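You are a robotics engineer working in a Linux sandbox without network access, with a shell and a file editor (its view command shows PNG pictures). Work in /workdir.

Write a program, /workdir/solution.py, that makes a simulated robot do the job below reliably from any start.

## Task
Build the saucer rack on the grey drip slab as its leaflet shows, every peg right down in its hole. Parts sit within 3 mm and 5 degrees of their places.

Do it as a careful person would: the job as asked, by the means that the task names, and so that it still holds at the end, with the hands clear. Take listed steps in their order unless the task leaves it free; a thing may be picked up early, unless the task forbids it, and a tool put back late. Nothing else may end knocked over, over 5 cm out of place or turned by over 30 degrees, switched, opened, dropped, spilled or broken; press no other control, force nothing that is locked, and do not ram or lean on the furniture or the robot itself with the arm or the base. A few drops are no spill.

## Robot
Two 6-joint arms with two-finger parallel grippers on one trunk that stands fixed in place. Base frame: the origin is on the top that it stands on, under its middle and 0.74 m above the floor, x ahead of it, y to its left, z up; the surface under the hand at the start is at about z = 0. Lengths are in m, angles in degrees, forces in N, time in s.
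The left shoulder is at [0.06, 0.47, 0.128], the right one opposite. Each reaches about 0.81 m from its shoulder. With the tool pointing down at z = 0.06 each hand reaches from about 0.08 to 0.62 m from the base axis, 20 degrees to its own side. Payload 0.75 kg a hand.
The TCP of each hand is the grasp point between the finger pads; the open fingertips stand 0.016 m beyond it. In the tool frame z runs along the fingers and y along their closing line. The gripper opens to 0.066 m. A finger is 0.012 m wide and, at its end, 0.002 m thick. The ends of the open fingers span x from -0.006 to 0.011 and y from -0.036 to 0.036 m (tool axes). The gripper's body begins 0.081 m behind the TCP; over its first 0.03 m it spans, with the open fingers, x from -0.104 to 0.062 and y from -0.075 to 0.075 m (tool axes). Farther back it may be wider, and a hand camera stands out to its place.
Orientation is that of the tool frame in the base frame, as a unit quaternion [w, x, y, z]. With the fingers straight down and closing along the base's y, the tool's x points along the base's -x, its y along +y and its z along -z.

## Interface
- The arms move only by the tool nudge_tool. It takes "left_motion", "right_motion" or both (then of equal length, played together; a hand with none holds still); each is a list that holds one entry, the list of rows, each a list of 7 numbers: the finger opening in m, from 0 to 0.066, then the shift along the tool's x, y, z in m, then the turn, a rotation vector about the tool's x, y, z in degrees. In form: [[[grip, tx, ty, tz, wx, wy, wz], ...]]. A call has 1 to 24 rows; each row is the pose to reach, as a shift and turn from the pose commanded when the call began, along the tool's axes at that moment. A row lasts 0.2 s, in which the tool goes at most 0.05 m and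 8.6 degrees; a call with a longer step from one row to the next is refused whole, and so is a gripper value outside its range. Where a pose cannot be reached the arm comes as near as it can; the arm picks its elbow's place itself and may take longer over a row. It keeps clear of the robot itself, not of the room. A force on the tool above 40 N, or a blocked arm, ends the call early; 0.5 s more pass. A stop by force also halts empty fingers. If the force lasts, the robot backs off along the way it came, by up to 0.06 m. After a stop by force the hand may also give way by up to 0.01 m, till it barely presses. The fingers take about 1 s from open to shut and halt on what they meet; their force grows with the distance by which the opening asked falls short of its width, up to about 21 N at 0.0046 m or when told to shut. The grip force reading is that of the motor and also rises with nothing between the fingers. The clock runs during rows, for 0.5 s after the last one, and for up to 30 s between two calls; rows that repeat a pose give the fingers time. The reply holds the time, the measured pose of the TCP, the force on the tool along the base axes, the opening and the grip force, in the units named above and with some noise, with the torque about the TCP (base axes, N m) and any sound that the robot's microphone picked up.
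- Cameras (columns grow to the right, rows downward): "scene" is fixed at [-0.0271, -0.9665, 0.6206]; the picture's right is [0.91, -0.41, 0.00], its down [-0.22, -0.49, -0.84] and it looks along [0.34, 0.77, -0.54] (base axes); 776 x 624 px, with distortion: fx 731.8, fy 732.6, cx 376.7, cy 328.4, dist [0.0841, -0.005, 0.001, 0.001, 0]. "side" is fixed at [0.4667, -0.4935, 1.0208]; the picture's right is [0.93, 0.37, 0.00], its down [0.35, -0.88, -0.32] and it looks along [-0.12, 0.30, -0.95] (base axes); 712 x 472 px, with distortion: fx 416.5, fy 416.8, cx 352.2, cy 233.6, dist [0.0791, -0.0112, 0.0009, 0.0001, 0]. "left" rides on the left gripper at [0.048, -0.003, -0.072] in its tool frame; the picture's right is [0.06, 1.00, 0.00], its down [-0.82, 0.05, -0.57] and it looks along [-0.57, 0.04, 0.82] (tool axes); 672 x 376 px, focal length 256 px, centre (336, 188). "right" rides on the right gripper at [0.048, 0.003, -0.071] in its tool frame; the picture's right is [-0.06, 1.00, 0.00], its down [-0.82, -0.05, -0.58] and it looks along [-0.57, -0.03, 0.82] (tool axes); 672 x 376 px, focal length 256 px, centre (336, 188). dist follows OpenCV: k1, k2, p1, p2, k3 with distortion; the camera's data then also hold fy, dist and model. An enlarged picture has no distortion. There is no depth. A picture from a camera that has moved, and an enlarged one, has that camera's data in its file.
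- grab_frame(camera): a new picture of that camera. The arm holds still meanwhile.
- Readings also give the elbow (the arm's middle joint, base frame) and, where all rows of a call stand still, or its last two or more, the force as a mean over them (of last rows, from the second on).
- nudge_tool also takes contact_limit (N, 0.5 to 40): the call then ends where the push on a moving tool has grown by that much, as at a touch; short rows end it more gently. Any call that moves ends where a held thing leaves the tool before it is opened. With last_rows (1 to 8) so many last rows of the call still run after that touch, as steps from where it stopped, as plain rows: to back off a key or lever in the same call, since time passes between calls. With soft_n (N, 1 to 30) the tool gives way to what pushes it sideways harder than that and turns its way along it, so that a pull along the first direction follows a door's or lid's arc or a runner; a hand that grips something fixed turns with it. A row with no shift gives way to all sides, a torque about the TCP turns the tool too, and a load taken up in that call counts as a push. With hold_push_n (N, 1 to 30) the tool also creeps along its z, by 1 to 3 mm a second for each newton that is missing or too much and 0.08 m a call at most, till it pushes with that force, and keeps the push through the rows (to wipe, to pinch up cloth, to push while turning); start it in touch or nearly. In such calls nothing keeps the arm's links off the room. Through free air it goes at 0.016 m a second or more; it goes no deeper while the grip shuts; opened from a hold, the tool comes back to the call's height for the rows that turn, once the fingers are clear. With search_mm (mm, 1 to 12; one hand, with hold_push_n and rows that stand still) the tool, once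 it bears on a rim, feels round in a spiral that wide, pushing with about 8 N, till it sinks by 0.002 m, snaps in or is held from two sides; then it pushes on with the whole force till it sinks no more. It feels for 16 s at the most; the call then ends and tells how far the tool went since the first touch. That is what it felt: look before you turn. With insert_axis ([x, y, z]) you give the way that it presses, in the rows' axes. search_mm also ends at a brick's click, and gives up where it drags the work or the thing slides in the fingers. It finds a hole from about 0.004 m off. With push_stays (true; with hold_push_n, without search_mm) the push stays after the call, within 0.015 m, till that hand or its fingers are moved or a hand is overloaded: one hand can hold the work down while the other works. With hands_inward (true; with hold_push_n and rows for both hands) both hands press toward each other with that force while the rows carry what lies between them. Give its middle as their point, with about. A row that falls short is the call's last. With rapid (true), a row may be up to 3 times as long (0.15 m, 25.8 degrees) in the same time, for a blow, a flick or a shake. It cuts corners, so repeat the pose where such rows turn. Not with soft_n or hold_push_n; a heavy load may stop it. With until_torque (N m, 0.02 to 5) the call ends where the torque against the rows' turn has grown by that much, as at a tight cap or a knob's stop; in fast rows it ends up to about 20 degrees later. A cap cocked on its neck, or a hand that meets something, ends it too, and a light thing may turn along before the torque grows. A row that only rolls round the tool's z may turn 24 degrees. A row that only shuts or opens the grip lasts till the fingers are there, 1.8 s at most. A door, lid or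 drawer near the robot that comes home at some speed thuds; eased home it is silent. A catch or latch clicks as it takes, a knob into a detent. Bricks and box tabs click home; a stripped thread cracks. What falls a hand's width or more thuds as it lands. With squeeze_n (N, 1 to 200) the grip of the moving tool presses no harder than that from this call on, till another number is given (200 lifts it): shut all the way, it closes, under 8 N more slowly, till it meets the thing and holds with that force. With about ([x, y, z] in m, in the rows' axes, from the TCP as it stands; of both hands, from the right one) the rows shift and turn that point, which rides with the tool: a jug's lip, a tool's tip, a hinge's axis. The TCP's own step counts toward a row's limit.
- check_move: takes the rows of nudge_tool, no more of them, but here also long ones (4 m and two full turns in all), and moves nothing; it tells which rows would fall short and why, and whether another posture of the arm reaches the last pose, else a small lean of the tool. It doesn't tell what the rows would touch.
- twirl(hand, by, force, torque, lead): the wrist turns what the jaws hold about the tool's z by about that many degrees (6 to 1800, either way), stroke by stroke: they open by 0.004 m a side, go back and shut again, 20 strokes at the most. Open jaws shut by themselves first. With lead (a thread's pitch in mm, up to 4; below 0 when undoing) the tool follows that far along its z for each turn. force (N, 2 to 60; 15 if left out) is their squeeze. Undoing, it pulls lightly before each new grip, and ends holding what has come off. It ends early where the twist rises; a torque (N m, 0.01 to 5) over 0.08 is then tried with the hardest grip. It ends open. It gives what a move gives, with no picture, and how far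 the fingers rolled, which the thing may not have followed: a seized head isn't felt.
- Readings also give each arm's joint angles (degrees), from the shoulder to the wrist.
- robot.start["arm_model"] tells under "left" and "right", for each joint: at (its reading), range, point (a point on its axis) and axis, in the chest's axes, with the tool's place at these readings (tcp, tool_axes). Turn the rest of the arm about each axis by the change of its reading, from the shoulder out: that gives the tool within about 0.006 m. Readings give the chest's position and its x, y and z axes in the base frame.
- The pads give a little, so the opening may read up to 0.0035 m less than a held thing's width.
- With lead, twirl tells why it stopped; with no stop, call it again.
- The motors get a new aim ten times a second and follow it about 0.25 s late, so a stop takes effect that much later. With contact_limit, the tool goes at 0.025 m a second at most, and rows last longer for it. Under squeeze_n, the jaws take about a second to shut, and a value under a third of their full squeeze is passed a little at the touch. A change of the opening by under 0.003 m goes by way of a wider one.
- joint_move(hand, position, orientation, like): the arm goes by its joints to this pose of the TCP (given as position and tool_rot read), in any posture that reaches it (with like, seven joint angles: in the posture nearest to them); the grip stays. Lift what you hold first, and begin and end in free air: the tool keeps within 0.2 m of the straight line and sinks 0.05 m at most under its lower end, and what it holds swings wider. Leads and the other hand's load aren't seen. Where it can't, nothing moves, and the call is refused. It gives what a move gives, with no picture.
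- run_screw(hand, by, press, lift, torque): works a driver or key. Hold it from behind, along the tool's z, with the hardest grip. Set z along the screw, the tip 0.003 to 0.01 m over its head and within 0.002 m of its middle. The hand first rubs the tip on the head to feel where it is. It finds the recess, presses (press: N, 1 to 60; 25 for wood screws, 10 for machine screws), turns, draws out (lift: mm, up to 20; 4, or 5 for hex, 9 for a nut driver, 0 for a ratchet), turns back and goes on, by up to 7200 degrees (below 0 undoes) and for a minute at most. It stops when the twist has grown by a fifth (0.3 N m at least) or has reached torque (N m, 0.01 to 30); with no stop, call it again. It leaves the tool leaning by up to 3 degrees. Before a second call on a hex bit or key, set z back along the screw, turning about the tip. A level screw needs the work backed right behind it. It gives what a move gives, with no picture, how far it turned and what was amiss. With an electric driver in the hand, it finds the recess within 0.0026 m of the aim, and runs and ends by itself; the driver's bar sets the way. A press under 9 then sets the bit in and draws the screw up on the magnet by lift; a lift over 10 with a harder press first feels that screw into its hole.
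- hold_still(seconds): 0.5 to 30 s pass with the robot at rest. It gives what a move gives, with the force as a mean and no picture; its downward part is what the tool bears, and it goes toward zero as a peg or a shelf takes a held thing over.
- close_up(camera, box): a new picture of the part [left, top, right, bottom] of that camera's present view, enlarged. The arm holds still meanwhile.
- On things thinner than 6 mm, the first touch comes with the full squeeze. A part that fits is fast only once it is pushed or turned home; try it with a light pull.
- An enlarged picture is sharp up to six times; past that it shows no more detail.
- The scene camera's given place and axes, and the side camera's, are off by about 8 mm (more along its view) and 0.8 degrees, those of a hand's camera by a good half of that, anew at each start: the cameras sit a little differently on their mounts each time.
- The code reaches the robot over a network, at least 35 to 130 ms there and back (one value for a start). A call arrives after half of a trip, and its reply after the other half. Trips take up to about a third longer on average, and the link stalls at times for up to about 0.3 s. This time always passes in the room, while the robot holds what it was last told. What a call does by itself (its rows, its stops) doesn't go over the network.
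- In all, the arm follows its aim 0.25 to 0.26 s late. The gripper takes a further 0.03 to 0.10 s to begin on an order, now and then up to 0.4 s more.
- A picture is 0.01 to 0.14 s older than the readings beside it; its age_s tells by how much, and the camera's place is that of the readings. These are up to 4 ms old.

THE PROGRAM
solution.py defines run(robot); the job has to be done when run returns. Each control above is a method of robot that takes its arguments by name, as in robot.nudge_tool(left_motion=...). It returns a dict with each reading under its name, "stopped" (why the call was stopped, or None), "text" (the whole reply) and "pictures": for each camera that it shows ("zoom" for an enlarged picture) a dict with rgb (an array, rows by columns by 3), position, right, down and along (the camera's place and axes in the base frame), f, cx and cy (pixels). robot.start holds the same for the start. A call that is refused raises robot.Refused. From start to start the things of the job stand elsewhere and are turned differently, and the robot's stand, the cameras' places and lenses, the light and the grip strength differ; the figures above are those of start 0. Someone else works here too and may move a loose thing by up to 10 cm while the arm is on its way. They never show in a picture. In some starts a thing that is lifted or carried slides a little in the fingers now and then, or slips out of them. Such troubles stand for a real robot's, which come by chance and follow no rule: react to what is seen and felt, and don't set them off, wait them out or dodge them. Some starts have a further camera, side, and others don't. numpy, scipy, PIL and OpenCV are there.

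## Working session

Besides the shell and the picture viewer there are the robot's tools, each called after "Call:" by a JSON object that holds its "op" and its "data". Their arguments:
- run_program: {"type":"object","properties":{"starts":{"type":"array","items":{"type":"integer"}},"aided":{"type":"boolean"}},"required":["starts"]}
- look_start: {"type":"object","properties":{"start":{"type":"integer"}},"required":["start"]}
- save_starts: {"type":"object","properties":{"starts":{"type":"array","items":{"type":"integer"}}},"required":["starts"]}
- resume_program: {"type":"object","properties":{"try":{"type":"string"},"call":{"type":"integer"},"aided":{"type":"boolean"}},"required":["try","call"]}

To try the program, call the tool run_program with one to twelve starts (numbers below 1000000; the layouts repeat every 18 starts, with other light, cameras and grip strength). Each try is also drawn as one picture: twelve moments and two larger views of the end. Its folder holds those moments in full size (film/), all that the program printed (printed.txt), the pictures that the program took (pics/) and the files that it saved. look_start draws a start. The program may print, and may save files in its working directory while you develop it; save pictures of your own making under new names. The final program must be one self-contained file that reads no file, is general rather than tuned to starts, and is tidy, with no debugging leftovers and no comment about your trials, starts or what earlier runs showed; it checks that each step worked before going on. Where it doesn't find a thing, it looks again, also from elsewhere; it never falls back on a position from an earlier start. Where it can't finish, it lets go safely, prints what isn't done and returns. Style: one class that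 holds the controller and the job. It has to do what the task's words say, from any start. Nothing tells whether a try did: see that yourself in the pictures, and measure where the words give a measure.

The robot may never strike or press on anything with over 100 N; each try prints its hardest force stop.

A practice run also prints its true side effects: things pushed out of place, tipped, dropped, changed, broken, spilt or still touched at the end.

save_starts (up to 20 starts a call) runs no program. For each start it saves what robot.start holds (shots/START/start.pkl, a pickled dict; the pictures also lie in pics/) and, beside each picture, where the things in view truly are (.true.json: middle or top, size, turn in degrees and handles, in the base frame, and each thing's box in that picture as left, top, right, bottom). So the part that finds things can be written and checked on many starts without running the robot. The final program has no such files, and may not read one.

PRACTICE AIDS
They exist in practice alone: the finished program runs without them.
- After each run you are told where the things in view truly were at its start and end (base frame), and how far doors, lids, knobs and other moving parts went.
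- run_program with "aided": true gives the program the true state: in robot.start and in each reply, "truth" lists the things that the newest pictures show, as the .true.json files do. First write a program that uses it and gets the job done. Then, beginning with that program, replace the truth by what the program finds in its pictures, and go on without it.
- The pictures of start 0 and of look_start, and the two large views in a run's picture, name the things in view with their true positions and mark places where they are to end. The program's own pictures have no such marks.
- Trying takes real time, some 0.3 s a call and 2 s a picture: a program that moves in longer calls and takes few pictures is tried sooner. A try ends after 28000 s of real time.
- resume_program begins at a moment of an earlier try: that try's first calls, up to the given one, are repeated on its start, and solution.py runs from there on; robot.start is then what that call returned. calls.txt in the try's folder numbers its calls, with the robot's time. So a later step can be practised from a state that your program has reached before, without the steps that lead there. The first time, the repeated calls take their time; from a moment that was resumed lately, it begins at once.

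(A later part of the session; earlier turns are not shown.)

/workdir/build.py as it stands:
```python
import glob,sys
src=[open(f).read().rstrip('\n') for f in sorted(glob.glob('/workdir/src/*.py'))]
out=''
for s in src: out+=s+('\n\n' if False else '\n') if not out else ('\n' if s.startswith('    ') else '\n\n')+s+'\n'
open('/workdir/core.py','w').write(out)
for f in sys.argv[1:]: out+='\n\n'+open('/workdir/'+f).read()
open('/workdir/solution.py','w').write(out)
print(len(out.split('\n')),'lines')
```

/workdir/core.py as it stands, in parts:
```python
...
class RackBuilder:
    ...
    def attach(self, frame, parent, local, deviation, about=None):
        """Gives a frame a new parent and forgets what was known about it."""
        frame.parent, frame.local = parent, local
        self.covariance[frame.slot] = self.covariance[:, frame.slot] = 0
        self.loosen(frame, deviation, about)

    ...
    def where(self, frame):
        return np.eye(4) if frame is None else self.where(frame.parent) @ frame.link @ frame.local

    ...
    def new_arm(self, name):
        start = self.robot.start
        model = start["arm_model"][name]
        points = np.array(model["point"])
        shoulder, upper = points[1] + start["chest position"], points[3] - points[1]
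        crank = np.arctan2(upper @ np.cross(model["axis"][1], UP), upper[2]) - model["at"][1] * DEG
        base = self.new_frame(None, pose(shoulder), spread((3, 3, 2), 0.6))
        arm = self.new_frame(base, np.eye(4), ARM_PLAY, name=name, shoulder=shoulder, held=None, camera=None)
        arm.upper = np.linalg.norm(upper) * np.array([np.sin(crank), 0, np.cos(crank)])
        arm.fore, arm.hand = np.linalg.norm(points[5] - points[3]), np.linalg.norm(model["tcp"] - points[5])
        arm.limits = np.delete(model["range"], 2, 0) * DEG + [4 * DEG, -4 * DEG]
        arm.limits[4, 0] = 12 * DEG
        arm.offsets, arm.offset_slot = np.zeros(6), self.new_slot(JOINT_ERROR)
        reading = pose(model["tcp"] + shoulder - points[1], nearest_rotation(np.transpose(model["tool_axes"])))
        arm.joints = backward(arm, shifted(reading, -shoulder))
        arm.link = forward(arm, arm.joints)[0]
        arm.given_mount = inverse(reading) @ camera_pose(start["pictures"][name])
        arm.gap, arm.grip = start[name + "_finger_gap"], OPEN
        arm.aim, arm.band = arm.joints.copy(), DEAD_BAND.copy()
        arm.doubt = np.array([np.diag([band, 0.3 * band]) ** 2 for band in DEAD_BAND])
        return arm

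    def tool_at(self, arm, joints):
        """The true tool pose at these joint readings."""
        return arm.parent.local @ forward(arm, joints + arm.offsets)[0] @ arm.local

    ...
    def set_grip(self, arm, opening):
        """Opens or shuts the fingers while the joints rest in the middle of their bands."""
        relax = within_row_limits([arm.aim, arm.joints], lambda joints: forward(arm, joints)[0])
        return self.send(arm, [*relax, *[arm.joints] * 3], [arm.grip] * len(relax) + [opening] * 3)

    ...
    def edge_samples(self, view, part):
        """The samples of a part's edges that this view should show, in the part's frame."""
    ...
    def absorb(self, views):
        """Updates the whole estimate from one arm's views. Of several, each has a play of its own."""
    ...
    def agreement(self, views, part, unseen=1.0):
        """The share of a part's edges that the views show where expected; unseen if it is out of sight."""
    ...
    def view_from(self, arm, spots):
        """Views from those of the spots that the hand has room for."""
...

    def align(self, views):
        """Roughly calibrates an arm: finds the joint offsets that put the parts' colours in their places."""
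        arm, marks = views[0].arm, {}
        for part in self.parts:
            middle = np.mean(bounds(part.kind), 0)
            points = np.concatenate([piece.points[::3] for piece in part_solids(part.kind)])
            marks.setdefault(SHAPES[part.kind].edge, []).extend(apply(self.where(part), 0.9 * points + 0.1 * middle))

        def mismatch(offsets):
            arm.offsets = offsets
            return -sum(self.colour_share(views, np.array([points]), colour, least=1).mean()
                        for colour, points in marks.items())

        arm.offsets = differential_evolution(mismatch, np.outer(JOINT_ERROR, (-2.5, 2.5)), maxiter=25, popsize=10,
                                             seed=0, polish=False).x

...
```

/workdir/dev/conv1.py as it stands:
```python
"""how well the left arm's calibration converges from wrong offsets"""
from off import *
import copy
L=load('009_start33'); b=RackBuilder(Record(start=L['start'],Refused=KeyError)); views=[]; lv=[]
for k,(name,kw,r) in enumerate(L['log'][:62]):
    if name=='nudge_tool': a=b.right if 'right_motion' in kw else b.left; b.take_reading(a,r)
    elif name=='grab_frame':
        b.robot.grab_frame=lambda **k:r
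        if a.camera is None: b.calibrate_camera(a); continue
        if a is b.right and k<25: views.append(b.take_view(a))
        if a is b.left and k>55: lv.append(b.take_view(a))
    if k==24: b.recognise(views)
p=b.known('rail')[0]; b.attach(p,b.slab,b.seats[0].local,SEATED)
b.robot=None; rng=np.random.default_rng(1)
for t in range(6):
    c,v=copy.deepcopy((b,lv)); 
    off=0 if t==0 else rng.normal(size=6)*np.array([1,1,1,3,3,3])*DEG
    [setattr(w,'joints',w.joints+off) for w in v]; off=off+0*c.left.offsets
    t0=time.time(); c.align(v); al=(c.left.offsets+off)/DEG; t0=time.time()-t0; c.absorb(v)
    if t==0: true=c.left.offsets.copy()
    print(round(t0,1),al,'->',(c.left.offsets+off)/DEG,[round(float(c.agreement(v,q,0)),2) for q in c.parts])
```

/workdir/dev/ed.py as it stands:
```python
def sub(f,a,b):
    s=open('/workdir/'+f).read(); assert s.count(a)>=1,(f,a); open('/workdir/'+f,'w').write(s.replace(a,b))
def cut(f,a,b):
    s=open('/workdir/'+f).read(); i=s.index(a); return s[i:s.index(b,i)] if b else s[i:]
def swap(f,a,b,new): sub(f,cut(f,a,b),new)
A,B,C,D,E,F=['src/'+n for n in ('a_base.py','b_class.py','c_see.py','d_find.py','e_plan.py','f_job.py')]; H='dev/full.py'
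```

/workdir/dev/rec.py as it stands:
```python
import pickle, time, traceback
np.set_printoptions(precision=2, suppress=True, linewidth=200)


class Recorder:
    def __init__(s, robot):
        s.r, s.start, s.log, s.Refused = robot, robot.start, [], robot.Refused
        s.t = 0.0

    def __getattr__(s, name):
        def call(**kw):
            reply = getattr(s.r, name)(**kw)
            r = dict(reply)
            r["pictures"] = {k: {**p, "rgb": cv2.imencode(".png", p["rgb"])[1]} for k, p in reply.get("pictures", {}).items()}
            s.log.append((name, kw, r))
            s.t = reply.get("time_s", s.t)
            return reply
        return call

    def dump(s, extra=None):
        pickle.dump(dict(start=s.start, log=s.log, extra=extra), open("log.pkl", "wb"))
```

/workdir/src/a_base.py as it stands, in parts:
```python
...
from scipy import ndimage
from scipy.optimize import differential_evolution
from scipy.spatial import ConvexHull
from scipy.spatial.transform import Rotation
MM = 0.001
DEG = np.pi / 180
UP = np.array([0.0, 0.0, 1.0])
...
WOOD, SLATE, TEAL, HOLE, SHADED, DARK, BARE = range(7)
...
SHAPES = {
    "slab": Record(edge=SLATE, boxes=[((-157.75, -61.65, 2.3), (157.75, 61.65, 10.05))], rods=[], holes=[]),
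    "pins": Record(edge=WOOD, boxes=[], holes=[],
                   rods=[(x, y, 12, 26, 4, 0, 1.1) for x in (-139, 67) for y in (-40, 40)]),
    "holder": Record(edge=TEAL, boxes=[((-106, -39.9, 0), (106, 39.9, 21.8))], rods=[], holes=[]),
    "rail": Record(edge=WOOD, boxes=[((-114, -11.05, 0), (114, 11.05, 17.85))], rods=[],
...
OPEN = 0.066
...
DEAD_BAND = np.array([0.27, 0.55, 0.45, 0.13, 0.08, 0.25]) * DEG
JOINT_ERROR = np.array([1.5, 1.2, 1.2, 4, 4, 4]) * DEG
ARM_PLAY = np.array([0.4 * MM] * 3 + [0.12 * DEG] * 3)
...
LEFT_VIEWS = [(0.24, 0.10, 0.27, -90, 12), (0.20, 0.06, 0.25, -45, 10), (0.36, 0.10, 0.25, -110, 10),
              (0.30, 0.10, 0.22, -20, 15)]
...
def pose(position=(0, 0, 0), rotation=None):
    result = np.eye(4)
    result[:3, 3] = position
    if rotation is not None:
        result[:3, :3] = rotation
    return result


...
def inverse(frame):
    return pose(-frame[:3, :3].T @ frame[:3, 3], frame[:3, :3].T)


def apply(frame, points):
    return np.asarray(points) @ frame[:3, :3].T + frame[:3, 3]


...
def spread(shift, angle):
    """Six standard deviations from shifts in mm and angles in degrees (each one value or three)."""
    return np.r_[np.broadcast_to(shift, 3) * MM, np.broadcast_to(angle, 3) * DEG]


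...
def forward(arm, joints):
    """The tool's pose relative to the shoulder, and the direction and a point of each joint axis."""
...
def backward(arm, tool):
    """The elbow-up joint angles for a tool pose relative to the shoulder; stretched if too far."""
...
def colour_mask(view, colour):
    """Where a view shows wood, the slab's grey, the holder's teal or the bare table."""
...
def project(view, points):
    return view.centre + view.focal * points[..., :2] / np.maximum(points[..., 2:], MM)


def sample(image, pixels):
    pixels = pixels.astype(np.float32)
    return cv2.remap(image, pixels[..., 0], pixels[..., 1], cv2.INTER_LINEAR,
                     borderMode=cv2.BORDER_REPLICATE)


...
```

```bash
cd /workdir/dev && cat > /tmp/e1.py <<'EOF'
from ed import *
swap(D,"    def align(self, views):",None,'''    def align(self, view):
        """Starts an arm's calibration anew, with the wrist turned so that outlines lie on their colours."""
        arm = view.arm
        self.attach(arm.parent, None, pose(arm.shoulder), BASE_ERROR)
        self.covariance[arm.offset_slot] = self.covariance[:, arm.offset_slot] = 0
        self.covariance[arm.offset_slot, arm.offset_slot] = np.diag(JOINT_ERROR ** 2)
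        arm.offsets, hand = np.zeros(6), pose(arm.hand * UP)
        wrist = self.tool_at(arm, view.joints) @ inverse(hand)
        turns = Rotation.from_rotvec(np.mgrid[-12:13, -12:13, -12:13].reshape(3, -1).T * DEG).as_matrix()
        scores = np.zeros(len(turns))
        for part in self.parts:
            points, _, outward, kinds = self.edge_samples(view, part)
            mask = cv2.GaussianBlur(np.float32(colour_mask(view, SHAPES[part.kind].edge)), (0, 0), 2)
            for way in (-1, 1) if (kinds != HOLE).any() else ():
                beside = apply(inverse(wrist) @ self.where(part), (points + way * 3 * MM * outward)[kinds != HOLE])
                pixels = project(view, apply(inverse(hand @ arm.camera.local), beside @ turns))
                scores -= way * sample(mask, pixels).sum(1)
        tool = forward(arm, view.joints)[0] @ inverse(hand) @ pose(rotation=turns[scores.argmax()]) @ hand
        arm.offsets = backward(arm, tool) - view.joints

    def ready_left(self):
        """Calibrates the left arm on the parts that the right one has found."""
        self.set_grip(self.left, OPEN)
        views = self.view_from(self.left, LEFT_VIEWS)
        for view in views:
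            self.align(view)
            self.absorb([view])
            self.absorb(views)
            if np.median([self.agreement(views, part, 0) for part in self.parts]) > 0.5:
                return
        raise RuntimeError("the left camera does not make out the parts")
''')
sub(A,"from scipy.optimize import differential_evolution\n","")
sub(A,"JOINT_ERROR = np","BASE_ERROR = np.array([3 * MM, 3 * MM, 2 * MM] + [0.6 * DEG] * 3)\nJOINT_ERROR = np")
sub(B,"spread((3, 3, 2), 0.6))","BASE_ERROR)")
s=open('conv1.py').read()
i=s.index("for t in range(6)")
open('conv1.py','w').write(s[:i]+'''for t in range(int(sys.argv[1])):
    off=0 if t==0 else rng.normal(size=6)*np.array([1,1,1,3,3,3])*DEG
    print('off',off/DEG)
    for j in range(len(lv)):
        c,v=copy.deepcopy((b,lv)); 
        [setattr(w,'joints',w.joints+off) for w in v]; off=off+0*c.left.offsets
        t0=time.time(); c.align(v[j]); al=(c.left.offsets+off)/DEG; t0=time.time()-t0; c.absorb([v[j]]); c.absorb(v)
        print('  ',j,round(t0,1),al,'->',(c.left.offsets+off)/DEG,np.median([round(float(c.agreement(v,q,0)),2) for q in c.parts]))
''')
EOF
python3 /tmp/e1.py 2>&1 || (cp /tmp/e1.py e1.py && python3 e1.py; rm e1.py); cd .. && python3 build.py && cd dev && time OMP_NUM_THREADS=1 python3 conv1.py 8
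```

```text
Traceback (most recent call last):
  File "/tmp/e1.py", line 1, in <module>
    from ed import *
ModuleNotFoundError: No module named 'ed'
1721 lines
off 0.0
   0 0.9 [ 0.    0.    0.   -0.93  1.77  0.06] -> [-0.53 -0.07  0.34  1.47  0.81  1.36] 0.845
   1 0.9 [ 0.   -0.    0.    0.31  3.59  0.04] -> [-0.48 -0.08  0.32  1.47  0.85  1.49] 0.8300000000000001
   2 0.6 [ 0.    0.   -0.   -1.25  2.92  1.29] -> [-0.5  -0.18  0.49  1.49  0.76  1.46] 0.8300000000000001
off [ 0.35  0.82  0.33 -3.91  2.72  1.34]
   0 0.9 [ 0.35  0.82  0.33 -1.23  1.81  1.23] -> [-0.48  0.    0.35  1.47  0.79  1.37] 0.8300000000000001
   1 1.0 [ 0.35  0.82  0.33 -0.76  3.25 -0.19] -> [-0.43 -0.02  0.33  1.47  0.84  1.49] 0.835
   2 0.7 [ 0.35  0.82  0.33 -1.8   1.85  0.88] -> [-0.45 -0.1   0.5   1.49  0.74  1.46] 0.845
off [-0.54  0.58  0.36  0.88  0.09  1.64]
   0 0.9 [-0.54  0.58  0.36 -0.93  1.4  -1.24] -> [-0.62 -0.02  0.36  1.48  0.79  1.34] 0.845
   1 1.0 [-0.54  0.58  0.36  0.34  3.2  -0.43] -> [-0.57 -0.05  0.35  1.48  0.83  1.48] 0.835
   2 0.6 [-0.54  0.58  0.36 -0.45  1.61  0.96] -> [-0.59 -0.13  0.52  1.5   0.73  1.45] 0.845
off [-0.74 -0.16 -0.48  1.8   0.12 -0.88]
   0 0.8 [-0.74 -0.16 -0.48 -0.97  3.18  0.27] -> [-0.65 -0.07  0.27  1.47  0.85  1.35] 0.845
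   1 1.0 [-0.74 -0.16 -0.48  1.23  3.23  1.05] -> [-0.6  -0.08  0.27  1.47  0.88  1.48] 0.835
   2 0.6 [-0.74 -0.16 -0.48 -0.18  3.76  0.56] -> [-0.62 -0.17  0.43  1.49  0.79  1.45] 0.8300000000000001
off [-0.78 -0.26  0.01 -0.83  3.88  3.02]
   0 0.9 [-0.78 -0.26  0.01  0.05  2.09 -0.01] -> [-0.65 -0.09  0.35  1.48  0.81  1.35] 0.8300000000000001
   1 0.9 [-0.78 -0.26  0.01  0.54  3.46 -0.76] -> [-0.61 -0.11  0.33  1.48  0.85  1.48] 0.835
   2 0.6 [-0.78 -0.26  0.01 -0.17  3.11  0.89] -> [-0.62 -0.2   0.5   1.5   0.75  1.45] 0.845
off [-2.71 -1.89 -0.17 -1.27  0.64  0.65]
   0 0.8 [-2.71 -1.89 -0.17  1.82  3.38 -0.49] -> [-0.95 -0.26  0.4   1.49  0.81  1.33] 0.8300000000000001
   1 0.9 [-2.71 -1.89 -0.17  4.01  3.58 -1.64] -> [-0.9  -0.25  0.37  1.49  0.84  1.47] 0.835
   2 0.6 [-2.71 -1.89 -0.17  1.85  4.73 -1.  ] -> [-0.93 -0.39  0.56  1.51  0.74  1.41] 0.845
off [ 2.12 -1.11 -0.38  6.13  1.94  1.99]
   0 0.7 [ 2.12 -1.11 -0.38 -4.58  3.49  2.36] -> [-0.18 -0.17  0.32  1.44  0.84  1.42] 0.8300000000000001
   1 0.7 [ 2.12 -1.11 -0.38 -1.16  4.97  0.84] -> [-0.14 -0.18  0.32  1.46  0.87  1.52] 0.835
   2 0.3 [ 2.12 -1.11 -0.38 -4.58  3.73  3.2 ] -> [-0.23 -0.08  1.61  1.48 -0.47  1.5 ] 0.7250000000000001
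off [-0.51 -1.65  0.17  0.33 -3.68 -2.05]
   0 0.7 [-0.51 -1.65  0.17 -0.8   2.54  0.06] -> [-0.6  -0.25  0.43  1.47  0.78  1.37] 0.845
   1 1.0 [-0.51 -1.65  0.17  1.62  4.02 -0.92] -> [-0.55 -0.25  0.41  1.48  0.82  1.5 ] 0.8300000000000001
   2 0.4 [-0.51 -1.65  0.17 -0.77  3.45  1.24] -> [-0.57 -0.38  0.6   1.49  0.72  1.46] 0.845
real	1m3.000s
user	1m0.566s
sys	0m2.453s
```

```bash
cd /workdir && python3 build.py dev/rec.py dev/full.py && df -h /workdir | tail -1
```

```text
1832 lines
/dev/vda        252G  2.2G   80G   3% /
```

Call:
{"op": "run_program", "data": {"starts": [38,41,46,51], "aided": true}}

```text
start 38: the program ran to its end; ended at 998 s after 579 calls; force stops 0; side effects: none; picture: runs/010_start38/film.png
truly, at the start (base frame, m): peg rail middle [0.399, -0.237, 0.009], turned 84.0 degrees; peg rail middle [0.467, -0.268, 0.009], turned 87.0 degrees; tall peg middle [0.335, 0.042, 0.062], turned 93.0 degrees; tall peg middle [0.381, 0.0, 0.062], turned 93.0 degrees; short peg middle [0.203, 0.035, 0.041], turned 93.0 degrees; short peg middle [0.293, -0.004, 0.041], turned 93.0 degrees; short peg middle [0.206, -0.008, 0.041], turned 93.0 degrees; short peg middle [0.291, 0.04, 0.041], turned 93.0 degrees; short peg middle [0.337, -0.002, 0.041], turned 93.0 degrees; short peg middle [0.379, 0.044, 0.041], turned 93.0 degrees; tall peg middle [0.247, 0.038, 0.062], turned 93.0 degrees; tall peg middle [0.25, -0.006, 0.062], turned 93.0 degrees; handle bar middle [0.397, -0.45, 0.006], turned -104.0 degrees; handle bar middle [0.296, -0.555, 0.006], turned -156.0 degrees; teaspoon holder middle [0.238, -0.466, 0.04], turned -143.0 degrees; peg holder middle [0.292, 0.018, 0.011], turned -87.0 degrees
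truly, at the end (base frame, m): peg rail middle [0.321, -0.213, 0.021], turned 90.0 degrees; peg rail middle [0.242, -0.213, 0.021], turned 90.0 degrees; tall peg middle [0.241, -0.133, 0.068], turned 33.0 degrees; tall peg middle [0.241, -0.293, 0.068], turned 45.0 degrees; short peg middle [0.241, -0.174, 0.047], turned 60.0 degrees; short peg middle [0.321, -0.174, 0.047], turned 60.0 degrees; short peg middle [0.321, -0.253, 0.047], turned 60.0 degrees; short peg middle [0.322, -0.214, 0.047], turned 60.0 degrees; short peg middle [0.242, -0.214, 0.047], turned 45.0 degrees; short peg middle [0.242, -0.254, 0.047], turned -1.0 degrees; tall peg middle [0.321, -0.133, 0.068], turned 30.0 degrees; tall peg middle [0.321, -0.293, 0.068], turned 30.0 degrees; handle bar middle [0.282, -0.292, 0.118], turned 180.0 degrees; handle bar middle [0.282, -0.132, 0.118], turned 180.0 degrees; teaspoon holder middle [0.281, -0.367, 0.052], turned -98.0 degrees; gas ring middle [0.346, 0.41, 0.042], turned -90.0 degrees
Giving up: no tall peg is within reach.
Not in place: tall peg, tall peg.

start 41: the program ran to its end; ended at 741 s after 474 calls; force stops 0; side effects: none; picture: runs/010_start41/film.png
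truly, at the start (base frame, m): peg rail middle [0.119, -0.269, 0.009], turned 57.0 degrees; peg rail middle [0.442, -0.119, 0.009], turned -111.0 degrees; tall peg middle [0.308, 0.048, 0.062], turned 91.0 degrees; tall peg middle [0.353, 0.004, 0.062], turned 91.0 degrees; short peg middle [0.176, 0.046, 0.041], turned 91.0 degrees; short peg middle [0.265, 0.003, 0.041], turned 91.0 degrees; short peg middle [0.177, 0.002, 0.041], turned 91.0 degrees; short peg middle [0.264, 0.047, 0.041], turned 91.0 degrees; short peg middle [0.309, 0.004, 0.041], turned 91.0 degrees; short peg middle [0.352, 0.048, 0.041], turned 91.0 degrees; tall peg middle [0.22, 0.046, 0.062], turned 91.0 degrees; tall peg middle [0.221, 0.002, 0.062], turned 91.0 degrees; handle bar middle [0.38, -0.39, 0.006], turned -87.0 degrees; handle bar middle [0.471, -0.55, 0.006], turned -5.0 degrees; teaspoon holder middle [0.278, -0.53, 0.04], turned 77.0 degrees; peg holder middle [0.264, 0.025, 0.011], turned -89.0 degrees
truly, at the end (base frame, m): peg rail middle [0.321, -0.214, 0.021], turned 90.0 degrees; peg rail middle [0.241, -0.214, 0.021], turned -90.0 degrees; tall peg middle [0.242, -0.294, 0.068], turned 31.0 degrees; tall peg middle [0.241, -0.134, 0.068], turned -30.0 degrees; short peg middle [0.241, -0.174, 0.047], turned 60.0 degrees; short peg middle [0.322, -0.173, 0.047], turned 60.0 degrees; short peg middle [0.321, -0.253, 0.047], turned 60.0 degrees; short peg middle [0.322, -0.213, 0.047], turned 60.0 degrees; short peg middle [0.242, -0.215, 0.047], turned 45.0 degrees; short peg middle [0.242, -0.254, 0.047], turned -1.0 degrees; tall peg middle [0.321, -0.133, 0.068], turned 16.0 degrees; tall peg middle [0.321, -0.293, 0.068], turned 15.0 degrees; handle bar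 middle [0.281, -0.294, 0.118], turned -179.0 degrees; handle bar middle [0.281, -0.133, 0.118], turned 1.0 degrees; teaspoon holder middle [0.281, -0.367, 0.052], turned 153.0 degrees; gas ring middle [0.346, 0.41, 0.042], turned -90.0 degrees
Giving up: no tall peg is within reach.
Not in place: tall peg.

start 46: the program ran to its end; ended at 1006 s after 629 calls; force stops 0; side effects: none; picture: runs/010_start46/film.png
truly, at the start (base frame, m): peg rail middle [0.157, -0.124, 0.009], turned -96.0 degrees; peg rail middle [0.44, -0.226, 0.009], turned 96.0 degrees; tall peg middle [0.369, 0.097, 0.062], turned 111.0 degrees; tall peg middle [0.426, 0.072, 0.062], turned 111.0 degrees; short peg middle [0.246, 0.05, 0.041], turned 111.0 degrees; short peg middle [0.344, 0.04, 0.041], turned 111.0 degrees; short peg middle [0.261, 0.009, 0.041], turned 111.0 degrees; short peg middle [0.328, 0.081, 0.041], turned 111.0 degrees; short peg middle [0.385, 0.056, 0.041], turned 111.0 degrees; short peg middle [0.41, 0.113, 0.041], turned 111.0 degrees; tall peg middle [0.287, 0.066, 0.062], turned 111.0 degrees; tall peg middle [0.303, 0.025, 0.062], turned 111.0 degrees; handle bar middle [0.432, -0.391, 0.006], turned -175.0 degrees; handle bar middle [0.414, -0.484, 0.006], turned -158.0 degrees; teaspoon holder middle [0.241, -0.457, 0.04], turned 87.0 degrees; peg holder middle [0.336, 0.061, 0.011], turned -69.0 degrees
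truly, at the end (base frame, m): peg rail middle [0.322, -0.163, 0.021], turned -90.0 degrees; peg rail middle [0.24, -0.164, 0.021], turned 90.0 degrees; tall peg middle [0.24, -0.243, 0.068], turned 45.0 degrees; tall peg middle [0.241, -0.083, 0.068], turned 60.0 degrees; short peg middle [0.322, -0.164, 0.047], turned 60.0 degrees; short peg middle [0.322, -0.204, 0.047], turned 91.0 degrees; short peg middle [0.322, -0.124, 0.047], turned 60.0 degrees; short peg middle [0.241, -0.164, 0.047], turned 92.0 degrees; short peg middle [0.241, -0.124, 0.047], turned 61.0 degrees; short peg middle [0.241, -0.204, 0.047], turned 59.0 degrees; tall peg middle [0.321, -0.243, 0.068], turned 45.0 degrees; tall peg middle [0.322, -0.084, 0.068], turned 45.0 degrees; handle bar middle [0.281, -0.083, 0.118], turned 180.0 degrees; handle bar middle [0.281, -0.242, 0.118], turned -180.0 degrees; teaspoon holder middle [0.281, -0.317, 0.052], turned 134.0 degrees; gas ring middle [0.346, 0.46, 0.042], turned -90.0 degrees
Giving up: no tall peg is within reach.
Not in place: tall peg, tall peg.

start 51: the program ran to its end; ended at 1024 s after 647 calls; force stops 0; side effects: none; picture: runs/010_start51/film.png
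truly, at the start (base frame, m): peg rail middle [0.498, 0.125, 0.009], turned -179.0 degrees; peg rail middle [0.418, -0.146, 0.009], turned -84.0 degrees; tall peg middle [0.308, 0.062, 0.062], turned 86.0 degrees; tall peg middle [0.349, 0.015, 0.062], turned 86.0 degrees; short peg middle [0.176, 0.071, 0.041], turned 86.0 degrees; short peg middle [0.261, 0.021, 0.041], turned 86.0 degrees; short peg middle [0.173, 0.027, 0.041], turned 86.0 degrees; short peg middle [0.264, 0.065, 0.041], turned 86.0 degrees; short peg middle [0.305, 0.018, 0.041], turned 86.0 degrees; short peg middle [0.352, 0.059, 0.041], turned 86.0 degrees; tall peg middle [0.22, 0.068, 0.062], turned 86.0 degrees; tall peg middle [0.217, 0.024, 0.062], turned 86.0 degrees; handle bar middle [0.406, -0.385, 0.006], turned -142.0 degrees; handle bar middle [0.49, -0.475, 0.006], turned -167.0 degrees; teaspoon holder middle [0.243, -0.419, 0.04], turned -168.0 degrees; drip slab middle [0.281, -0.2, 0.013], turned -90.0 degrees
truly, at the end (base frame, m): peg rail middle [0.241, -0.164, 0.021], turned -90.0 degrees; peg rail middle [0.321, -0.163, 0.021], turned -90.0 degrees; tall peg middle [0.241, -0.243, 0.068], turned 15.0 degrees; tall peg middle [0.241, -0.084, 0.068], turned 90.0 degrees; short peg middle [0.321, -0.164, 0.047], turned 60.0 degrees; short peg middle [0.322, -0.123, 0.047], turned 61.0 degrees; short peg middle [0.322, -0.203, 0.047], turned 60.0 degrees; short peg middle [0.242, -0.164, 0.047], turned 119.0 degrees; short peg middle [0.241, -0.124, 0.047], turned 0.0 degrees; short peg middle [0.242, -0.204, 0.047], turned 4.0 degrees; tall peg middle [0.321, -0.243, 0.068], turned -15.0 degrees; tall peg middle [0.321, -0.083, 0.068], turned 16.0 degrees; handle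 bar middle [0.282, -0.242, 0.118], turned -179.0 degrees; handle bar middle [0.281, -0.082, 0.118], turned -180.0 degrees; teaspoon holder middle [0.281, -0.316, 0.052], turned -121.0 degrees; gas ring middle [0.346, 0.46, 0.042], turned -90.0 degrees
Giving up: no tall peg is within reach.
Not in place: tall peg, tall peg.
```

```bash
cd /workdir; for s in 38 41 46 51; do echo "== $s"; grep -nE "PRINT|!!|FORGET|JUMP|SEARCH|INSPECT|RECOVER|RELAY|READY|insert False" runs/010_start$s/trace.txt | cut -c1-200; done; sed -n '/INSPECT/,$p' runs/010_start38/trace.txt | cut -c1-330 | head -30
```

```text
== 38
1:   2.2 c1    SEARCH real 2
346: 337.1 c223       slip gain 55.3 [-0.0 -0.0 -0.0 0.0 -5.0 -0.0] JUMP
528: 519.4 c354    FORGET bar#11 [305.6 -554.1 -0.1]
529: 519.4 c354    !! pick the bar is not where it should be
530: 519.4 c354  PRINT Setback: the bar is not where it should be.
531: 519.4 c354  RECOVER real 832
532: 521.3 c355  RECOVER real 833
533: 525.4 c357  SEARCH real 836
668: 692.7 c451  INSPECT real 1165
685: 727.0 c466    FORGET tall peg#16 [249.8 -132.6 15.6]
686: 727.0 c466    !! pick the fingers have missed the tall peg
687: 727.0 c466  PRINT Setback: the fingers have missed the tall peg.
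688: 727.0 c466  RECOVER real 1215
689: 728.6 c467  RECOVER real 1220
691: 734.2 c470  SEARCH real 1233
772: 860.4 c527    FORGET tall peg#14 [330.1 -132.8 16.1]
773: 860.4 c527    !! pick the fingers have missed the tall peg
774: 860.4 c527  PRINT Setback: the fingers have missed the tall peg.
775: 860.4 c527  RECOVER real 1425
776: 862.0 c528  RECOVER real 1430
778: 867.6 c531  SEARCH real 1443
889: 967.4 c578  RELAY real 1561
890: 967.4 c578  PRINT Giving up: no tall peg is within reach.
894: 998.4 c579  PRINT Not in place: tall peg, tall peg.
== 41
1:   2.3 c1    SEARCH real 2
78:  73.8 c34        slip gain 6.7 [-0.0 -0.0 -3.0 -0.0 -6.0 0.0] JUMP
83:  77.7 c36        slip gain 15.5 [0.0 -0.0 -2.0 -0.0 -13.0 0.0] JUMP
386: 372.4 c248       slip gain 11.0 [2.0 -0.0 -11.0 -0.0 -14.0 0.0] JUMP
451: 433.9 c293    !! go_straight the right hand cannot reach its goal
452: 433.9 c293  PRINT Setback: the right hand cannot reach its goal.
453: 433.9 c293  RECOVER real 710
454: 435.8 c294  RECOVER real 711
460: 442.8 c298    !! go_straight the right hand cannot reach its goal
461: 442.8 c298  PRINT Setback: the right hand cannot reach its goal.
462: 442.8 c298  RECOVER real 718
463: 444.7 c299  RECOVER real 719
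469: 452.5 c303    !! go_straight the right hand cannot reach its goal
470: 452.5 c303  PRINT Setback: the right hand cannot reach its goal.
471: 452.5 c303  RECOVER real 727
472: 454.5 c304  RECOVER real 729
478: 461.5 c308    !! go_straight the right hand cannot reach its goal
479: 461.5 c308  PRINT Setback: the right hand cannot reach its goal.
480: 461.5 c308  RECOVER real 738
481: 463.6 c309  RECOVER real 740
658: 671.5 c442  INSPECT real 1149
666: 690.5 c450  SEARCH real 1177
690: 735.3 c473  PRINT Giving up: no tall peg is within reach.
694: 741.3 c474  PRINT Not in place: tall peg.
== 46
1:   2.4 c1    SEARCH real 2
336: 326.1 c216  RELAY real 528
346: 331.8 c217  READY_LEFT real 535
387: 387.2 c251       slip gain 28.5 [0.0 -0.0 -12.0 -0.0 1.0 -0.0] JUMP
390: 387.2 c252    insert False (0, 0) feet [1.0 -2.7 13.5]
391: 387.2 c252  PRINT The short peg has not gone in; trying again.
394: 390.8 c254       slip gain 26.7 [0.0 -0.0 11.0 -0.0 2.0 -0.0] JUMP
413: 406.6 c268       slip gain 30.0 [0.0 -0.0 -11.0 -0.0 1.0 -0.0] JUMP
416: 406.6 c269    insert False (0, 0) feet [0.6 -2.3 12.6]
417: 406.6 c269  PRINT The short peg has not gone in; trying again.
420: 410.1 c271       slip gain 27.6 [-0.0 -0.0 10.0 -0.0 2.0 -0.0] JUMP
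438: 424.8 c284       slip gain 21.4 [2.0 -0.0 -13.0 0.0 0.0 0.0] JUMP
441: 424.8 c285    insert False (0.9, 0) feet [1.4 -3.6 12.9]
442: 424.8 c285  PRINT The short peg has not gone in; trying again.
445: 428.2 c287       slip gain 24.8 [-0.0 -0.0 10.0 -0.0 3.0 -0.0] JUMP
459: 439.9 c297       slip gain 6.6 [-0.0 -0.0 -5.0 0.0 0.0 0.0] JUMP
684: 671.4 c461       slip gain 7.6 [2.0 -0.0 0.0 -0.0 -3.0 0.0] JUMP
693: 683.8 c468       slip gain 28.1 [6.0 -0.0 -3.0 0.0 2.0 -0.0] JUMP
695: 683.8 c468    insert False (0, 0) feet [0.2 -0.5 14.8 -1.8 -0.2 8.0]
696: 683.8 c468  PRINT The bar has not gone in; trying again.
702: 690.0 c472       slip gain 5.0 [4.0 0.0 -3.0 -0.0 -1.0 0.0] JUMP
793: 796.8 c539  INSPECT real 1458
801: 815.4 c547  SEARCH real 1476
834: 875.6 c577    FORGET tall peg#13 [246.2 -86.8 15.8]
835: 875.6 c577    !! pick the fingers have missed the tall peg
836: 875.6 c577  PRINT Setback: the fingers have missed the tall peg.
837: 875.6 c577  RECOVER real 1527
838: 877.2 c578  RECOVER real 1529
840: 882.8 c581  SEARCH real 1534
864: 925.0 c604    FORGET tall peg#16 [243.1 -246.8 12.1]
936: 980.6 c628  RELAY real 1645
937: 980.6 c628  PRINT Giving up: no tall peg is within reach.
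941:1006.4 c629  PRINT Not in place: tall peg, tall peg.
== 51
2:   4.0 c1    SEARCH real 3
99:  92.2 c47   RELAY real 141
113:  99.0 c48   READY_LEFT real 147
220: 231.7 c129    insert False (0, 0) feet [0.3 0.7 17.0]
221: 231.7 c129  PRINT The short peg has not gone in; trying again.
241: 248.9 c144    insert False (0, 0) feet [0.6 0.9 17.1]
242: 248.9 c144  PRINT The short peg has not gone in; trying again.
263: 267.5 c160    insert False (0.9, 0) feet [1.8 1.8 18.0]
264: 267.5 c160  PRINT The short peg has not gone in; trying again.
483: 480.6 c319    insert False (0, 0) feet [0.3 2.1 17.5]
484: 480.6 c319  PRINT The short peg has not gone in; trying again.
503: 496.3 c333    insert False (0, 0) feet [0.7 0.9 16.7]
504: 496.3 c333  PRINT The short peg has not gone in; trying again.
579: 564.3 c385    !! go_straight the right hand cannot reach its goal
580: 564.3 c385  PRINT Setback: the right hand cannot reach its goal.
581: 564.3 c385  RECOVER real 927
582: 566.1 c386  RECOVER real 929
589: 573.0 c390    !! go_straight the right hand cannot reach its goal
590: 573.0 c390  PRINT Setback: the right hand cannot reach its goal.
591: 573.0 c390  RECOVER real 938
592: 574.8 c391  RECOVER real 940
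599: 581.7 c395    !! go_straight the right hand cannot reach its goal
600: 581.7 c395  PRINT Setback: the right hand cannot reach its goal.
601: 581.7 c395  RECOVER real 951
602: 583.5 c396  RECOVER real 953
647: 627.1 c428    !! go_straight the right hand cannot reach its goal
648: 627.1 c428  PRINT Setback: the right hand cannot reach its goal.
649: 627.1 c428  RECOVER real 1047
650: 628.9 c429  RECOVER real 1049
656: 637.5 c433    !! go_straight the right hand cannot reach its goal
657: 637.5 c433  PRINT Setback: the right hand cannot reach its goal.
658: 637.5 c433  RECOVER real 1061
659: 639.4 c434  RECOVER real 1063
834: 834.8 c566    insert False (0, 0) feet [1.3 -0.2 5.1]
835: 834.8 c566  PRINT The cup has not gone in; trying again.
856: 854.5 c580  INSPECT real 1496
873: 888.6 c595    FORGET tall peg#16 [229.4 -78.9 15.5]
874: 888.6 c595    !! pick the fingers have missed the tall peg
875: 888.6 c595  PRINT Setback: the fingers have missed the tall peg.
876: 888.6 c595  RECOVER real 1523
877: 890.2 c596  RECOVER real 1526
879: 895.7 c599  SEARCH real 1532
947: 989.7 c646  RELAY real 1630
1060: 989.7 c646  PRINT Giving up: no tall peg is within reach.
1064:1023.5 c647  PRINT Not in place: tall peg, tall peg.
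 692.7 c451  INSPECT real 1165
 694.5 c452      grip 0.066 gap 66.0 0.1
 698.4 c453      travel right [260.1 -249.3 220.0] err [-0.4 -1.2 -0.5] gap 66.0
 703.2 c455      travel right [290.1 -189.3 220.0] err [0.1 0.7 -0.3] gap 66.0
 711.2 c458      travel right [290.1 -309.3 220.0] err [0.1 0.0 -1.2] gap 66.0
 711.2 c459      look194  tall peg#14 0.93/14 d[0.1 -0.1 3.6]; tall peg#16 0.68/19 d[0.1 -0.2 3.6]
 711.2 c459      look195  slab#5 0.48/44 d[0.0 -0.2 0.2]
 711.2 c459      look196  tall peg#14 0.85/26 d[0.2 0.1 3.7]; tall peg#16 0.85/26 d[0.2 0.1 3.5]
 711.2 c459    plan right tall peg#16 slab#5 4.15
 711.2 c459  PICK right tall peg#16 [249.8 -132.6 15.5] pitch 0 [0.0 0.0 78.0] yaw 0 real 1193
 715.3 c460      grip 0.022 gap 21.7 0.1
 720.2 c461      travel right [251.8 -132.1 168.5] err [0.3 -0.5 1.0] gap 21.7
 720.2 c462      look197  
 722.5 c463      go z154 err [-0.2 -0.1 0.7] [-0.3 -0.3 0.2] F [-0.3 -0.2 1.6] gap 21.7
 722.5 c464      look198  
 725.4 c465      go z105 err [0.0 -0.1 0.2] [-0.0 0.1 0.3] F [0.0 1.6 1.2] gap 21.7
 727.0 c466      grip 0.0 gap 12.7 27.4
 727.0 c466    FORGET tall peg#16 [249.8 -132.6 15.6]
 727.0 c466    !! pick the fingers have missed the tall peg
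 727.0 c466  PRINT Setback: the fingers have missed the tall peg.
 727.0 c466  RECOVER real 1215
 728.6 c467  RECOVER real 1220
 731.8 c469      grip 0.0247 gap 24.7 0.0
 734.2 c470  SEARCH real 1233
 736.2 c471      grip 0.066 gap 65.5 0.1
 739.3 c472      travel right [240.0 -210.0 310.0] err [0.2 -1.1 -0.2] gap 65.5
 742.6 c474      travel right [220.0 -50.0 280.0] err [-1.2 1.1 -2.6] gap 65.5
 746.0 c476      travel right [330.0 -40.0 270.0] err [0.9 -0.1 -2.5] gap 65.5
 749.1 c478      travel right [280.0 -150.0 270.0] err [-0.7 -1.4 2.6] gap 65.5
 752.1 c480      travel right [220.0 -300.0 280.0] err [-0.9 -1.7 0.6] gap 65.5
```

View /workdir/runs/010_start38/film.png

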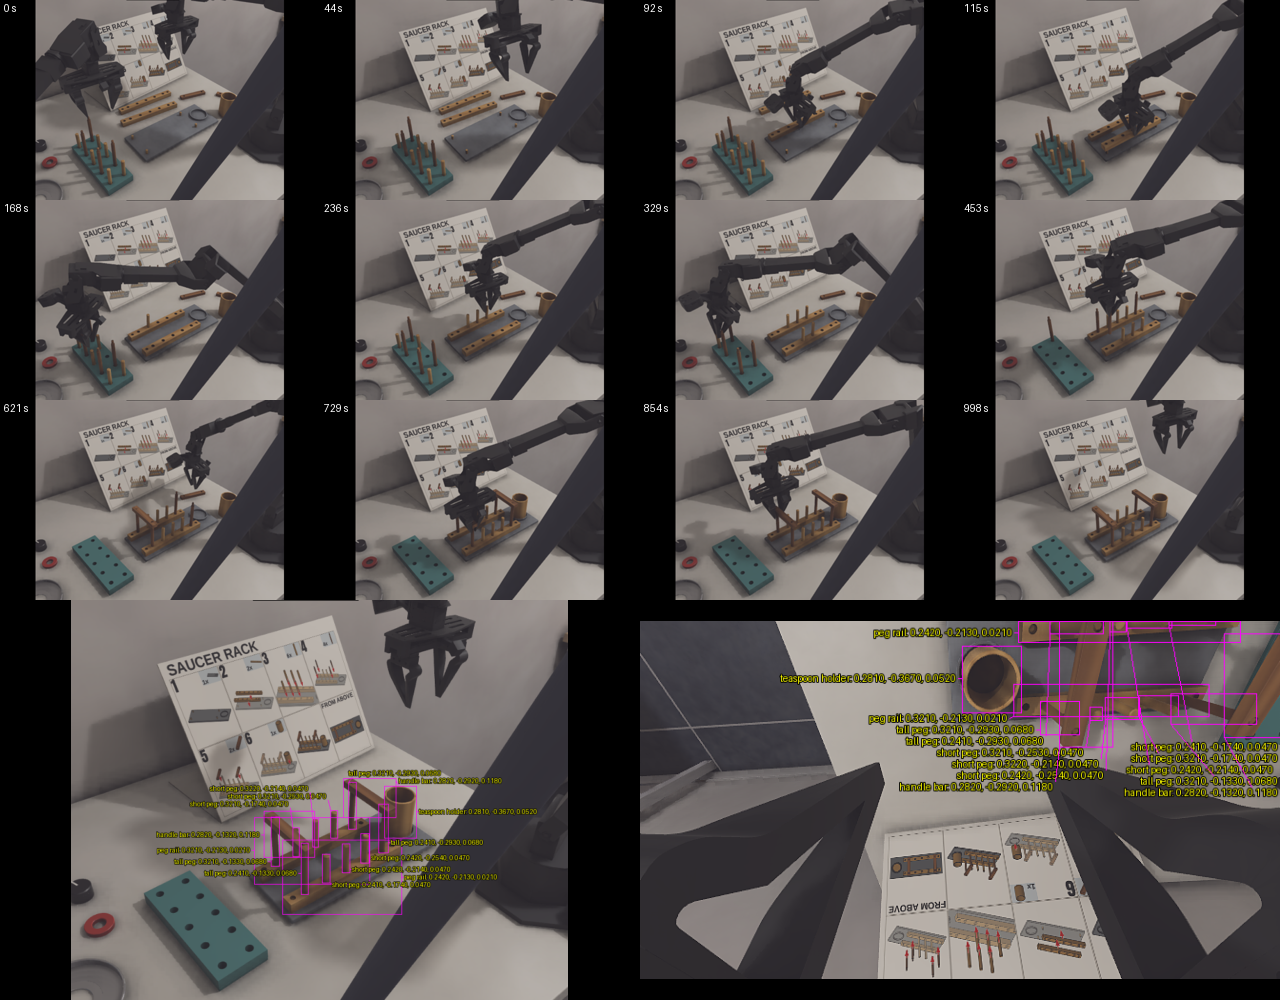

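```bash
cd /workdir && sed -n '438,500p' runs/010_start41/trace.txt | cut -c1-210; echo; sed -n '570,612p' runs/010_start51/trace.txt | cut -c1-210
```

```text
 424.7 c286      PUSH z94 err [3.2 1.0 5.9] [0.2 -0.4 -0.2] F [0.9 0.7 13.6] gap 8.6
 424.7 c287      look129  HELD 0.97/65 d[-0.9 -1.0 0.6 -0.7 0.8 0.0] sd[0.5 0.2 0.4 0.1 0.3 0.7]
 424.7 c287       slip gain 1.9 [2.0 -0.0 -5.0 -0.0 -6.0 0.0] 
 424.7 c288      look130 zoom HELD 0.96/157 d[-1.0 -0.2 -0.1 -0.1 0.6 0.0] sd[0.4 0.1 0.3 0.1 0.2 0.7]
 424.7 c288    insert True (0, 0) feet [1.9 0.1 3.2]
 427.4 c289      grip 0.022 gap 21.6 0.2
 429.4 c290      go z145 err [0.1 -0.2 0.6] [0.1 -0.1 0.0] F [-0.1 -0.6 -2.2] gap 21.6
 429.4 c291      look131  
 429.4 c291    plan right tall peg#13 slab#5 0.17
 429.4 c291    plan right tall peg#15 slab#5 0.55
 429.4 c291  PICK right tall peg#13 [361.6 2.4 5.8] pitch 0 [0.0 0.0 78.0] yaw 60 real 705
 433.9 c292      travel right [362.8 4.4 158.8] err [1.8 1.4 -0.8] gap 21.6
 433.9 c293      look132  
 433.9 c293    !! go_straight the right hand cannot reach its goal
 433.9 c293  PRINT Setback: the right hand cannot reach its goal.
 433.9 c293  RECOVER real 710
 435.8 c294  RECOVER real 711
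 439.6 c296    plan right tall peg#13 slab#5 0.27
 439.6 c296    plan right tall peg#15 slab#5 0.55
 439.6 c296  PICK right tall peg#13 [361.7 2.4 5.8] pitch 0 [0.0 0.0 78.0] yaw 90 real 715
 442.8 c297      travel right [361.8 4.7 158.8] err [0.6 0.6 0.5] gap 21.6
 442.8 c298      look133  
 442.8 c298    !! go_straight the right hand cannot reach its goal
 442.8 c298  PRINT Setback: the right hand cannot reach its goal.
 442.8 c298  RECOVER real 718
 444.7 c299  RECOVER real 719
 448.6 c301    plan right tall peg#13 slab#5 0.27
 448.6 c301    plan right tall peg#15 slab#5 0.55
 448.6 c301  PICK right tall peg#13 [361.7 2.3 5.8] pitch 0 [0.0 0.0 78.0] yaw 30 real 722
 452.5 c302      travel right [363.5 3.5 158.8] err [0.3 1.1 1.7] gap 21.6
 452.5 c303      look134  
 452.5 c303    !! go_straight the right hand cannot reach its goal
 452.5 c303  PRINT Setback: the right hand cannot reach its goal.
 452.5 c303  RECOVER real 727
 454.5 c304  RECOVER real 729
 458.3 c306    plan right tall peg#13 slab#5 0.32
 458.3 c306    plan right tall peg#15 slab#5 0.55
 458.3 c306  PICK right tall peg#13 [361.6 2.2 5.8] pitch 0 [0.0 0.0 78.0] yaw 0 real 733
 461.5 c307      travel right [363.6 2.5 158.8] err [-0.5 0.3 -0.5] gap 21.6
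 461.5 c308      look135  
 461.5 c308    !! go_straight the right hand cannot reach its goal
 461.5 c308  PRINT Setback: the right hand cannot reach its goal.
 461.5 c308  RECOVER real 738
 463.6 c309  RECOVER real 740
 467.4 c311    plan right tall peg#13 slab#5 0.33
 467.4 c311    plan right tall peg#15 slab#5 0.55
 467.4 c311  PICK right tall peg#13 [361.6 2.7 5.8] pitch 0 [0.0 0.0 78.0] yaw 120 real 744
 473.8 c313      travel right [360.6 4.6 158.8] err [-1.0 0.5 0.8] gap 21.6
 473.8 c314      look136  
 475.9 c315      go z144 err [1.6 0.7 1.7] [0.1 -0.2 -0.4] F [-2.6 -3.3 0.5] gap 21.6
 475.9 c316      look137  
 478.7 c317      go z95 err [1.7 -0.5 -0.5] [0.2 -0.4 -0.2] F [5.7 8.9 0.6] gap 21.6
 480.3 c318      go z95 err [-0.8 -1.3 -1.5] [-0.1 0.3 -0.0] F [-3.0 -5.2 -0.9] gap 21.6
 481.9 c319      go z95 err [-0.4 -0.8 0.9] [-0.2 0.1 -0.0] F [-4.8 -7.1 -0.7] gap 21.6
 483.5 c320      grip 0.0 gap 8.6 31.3
 485.8 c321      go z131 err [-0.5 -0.6 -0.2] [-0.1 -0.1 -0.0] F [-5.2 -8.4 -2.8] gap 8.6
 485.8 c322      look138  HELD 0.97/150 d[-0.3 -0.6 0.7 -0.5 -0.2 0.0] sd[0.2 0.1 0.5 0.1 0.2 0.7]
 485.8 c322       slip gain 0.0 [4.0 0.0 -6.0 0.0 -2.0 -0.0] 
 485.8 c323      look139 zoom HELD 0.98/373 d[-0.2 -0.0 0.7 -0.0 -0.2 0.0] sd[0.2 0.1 0.3 0.1 0.1 0.7]
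 485.8 c323  PLACE right tall peg slab#5 [250.9 -133.0 12.1]
 493.0 c325      travel right [269.4 -133.3 153.6] err [-1.1 -0.1 2.8] gap 8.6
 493.0 c326      look140  HELD 0.97/154 d[0.0 0.2 0.2 0.1 -0.1 -0.0] sd[0.2 0.1 0.4 0.1 0.1 0.7]
 493.0 c326       slip gain 0.0 [0.0 0.0 -0.0 0.0 0.0 0.0] 

 557.8 c381      grip 0.022 gap 22.4 0.1
 559.8 c382      go z146 err [-0.3 -1.4 -2.6] [-0.1 -0.2 -0.2] F [-0.1 -0.3 -3.3] gap 22.4
 559.8 c383      look169  slab#5 0.46/50 d[0.2 0.4 -0.0]
 559.8 c383    plan right tall peg#13 slab#5 0.51
 559.8 c383    plan right tall peg#14 slab#5 0.13
 559.8 c383    plan right tall peg#16 slab#5 0.14
 559.8 c383  PICK right tall peg#14 [209.6 72.2 6.1] pitch 0 [0.0 0.0 78.0] yaw -105 real 920
 564.3 c384      travel right [210.3 74.1 159.1] err [0.8 1.0 -1.4] gap 22.4
 564.3 c385      look170  
 564.3 c385    !! go_straight the right hand cannot reach its goal
 564.3 c385  PRINT Setback: the right hand cannot reach its goal.
 564.3 c385  RECOVER real 927
 566.1 c386  RECOVER real 929
 570.0 c388    plan right tall peg#13 slab#5 0.51
 570.0 c388    plan right tall peg#14 slab#5 0.19
 570.0 c388    plan right tall peg#16 slab#5 0.14
 570.0 c388  PICK right tall peg#16 [338.1 17.9 5.9] pitch 0 [0.0 0.0 78.0] yaw -120 real 933
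 573.0 c389      travel right [339.2 19.7 158.9] err [1.2 -2.0 -1.3] gap 22.4
 573.0 c390      look171  
 573.0 c390    !! go_straight the right hand cannot reach its goal
 573.0 c390  PRINT Setback: the right hand cannot reach its goal.
 573.0 c390  RECOVER real 938
 574.8 c391  RECOVER real 940
 578.6 c393    plan right tall peg#13 slab#5 0.51
 578.6 c393    plan right tall peg#14 slab#5 0.19
 578.6 c393    plan right tall peg#16 slab#5 0.18
 578.6 c393  PICK right tall peg#16 [338.1 17.9 5.9] pitch 0 [0.0 0.0 78.0] yaw -90 real 946
 581.7 c394      travel right [338.3 20.1 158.9] err [-0.5 -0.2 1.2] gap 22.4
 581.7 c395      look172  
 581.7 c395    !! go_straight the right hand cannot reach its goal
 581.7 c395  PRINT Setback: the right hand cannot reach its goal.
 581.7 c395  RECOVER real 951
 583.5 c396  RECOVER real 953
 587.2 c398    plan right tall peg#13 slab#5 0.51
 587.2 c398    plan right tall peg#14 slab#5 0.19
 587.2 c398    plan right tall peg#16 slab#5 0.22
 587.2 c398  PICK right tall peg#14 [209.6 72.1 6.0] pitch 0 [0.0 0.0 78.0] yaw -75 real 957
 590.3 c399      travel right [209.2 74.1 159.0] err [-0.7 -0.5 0.7] gap 22.4
 590.3 c400      look173  
 592.3 c401      go z144 err [-1.2 0.3 -0.6] [-0.2 -0.2 0.1] F [-2.1 -7.4 -0.7] gap 22.4
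 592.3 c402      look174  
 594.7 c403      go z95 err [-1.3 0.2 -1.4] [0.1 -0.2 0.1] F [2.5 10.5 0.8] gap 22.4
 596.3 c404      go z95 err [-0.6 0.4 0.2] [-0.2 0.0 -0.0] F [-1.1 -8.8 -2.0] gap 22.4
```

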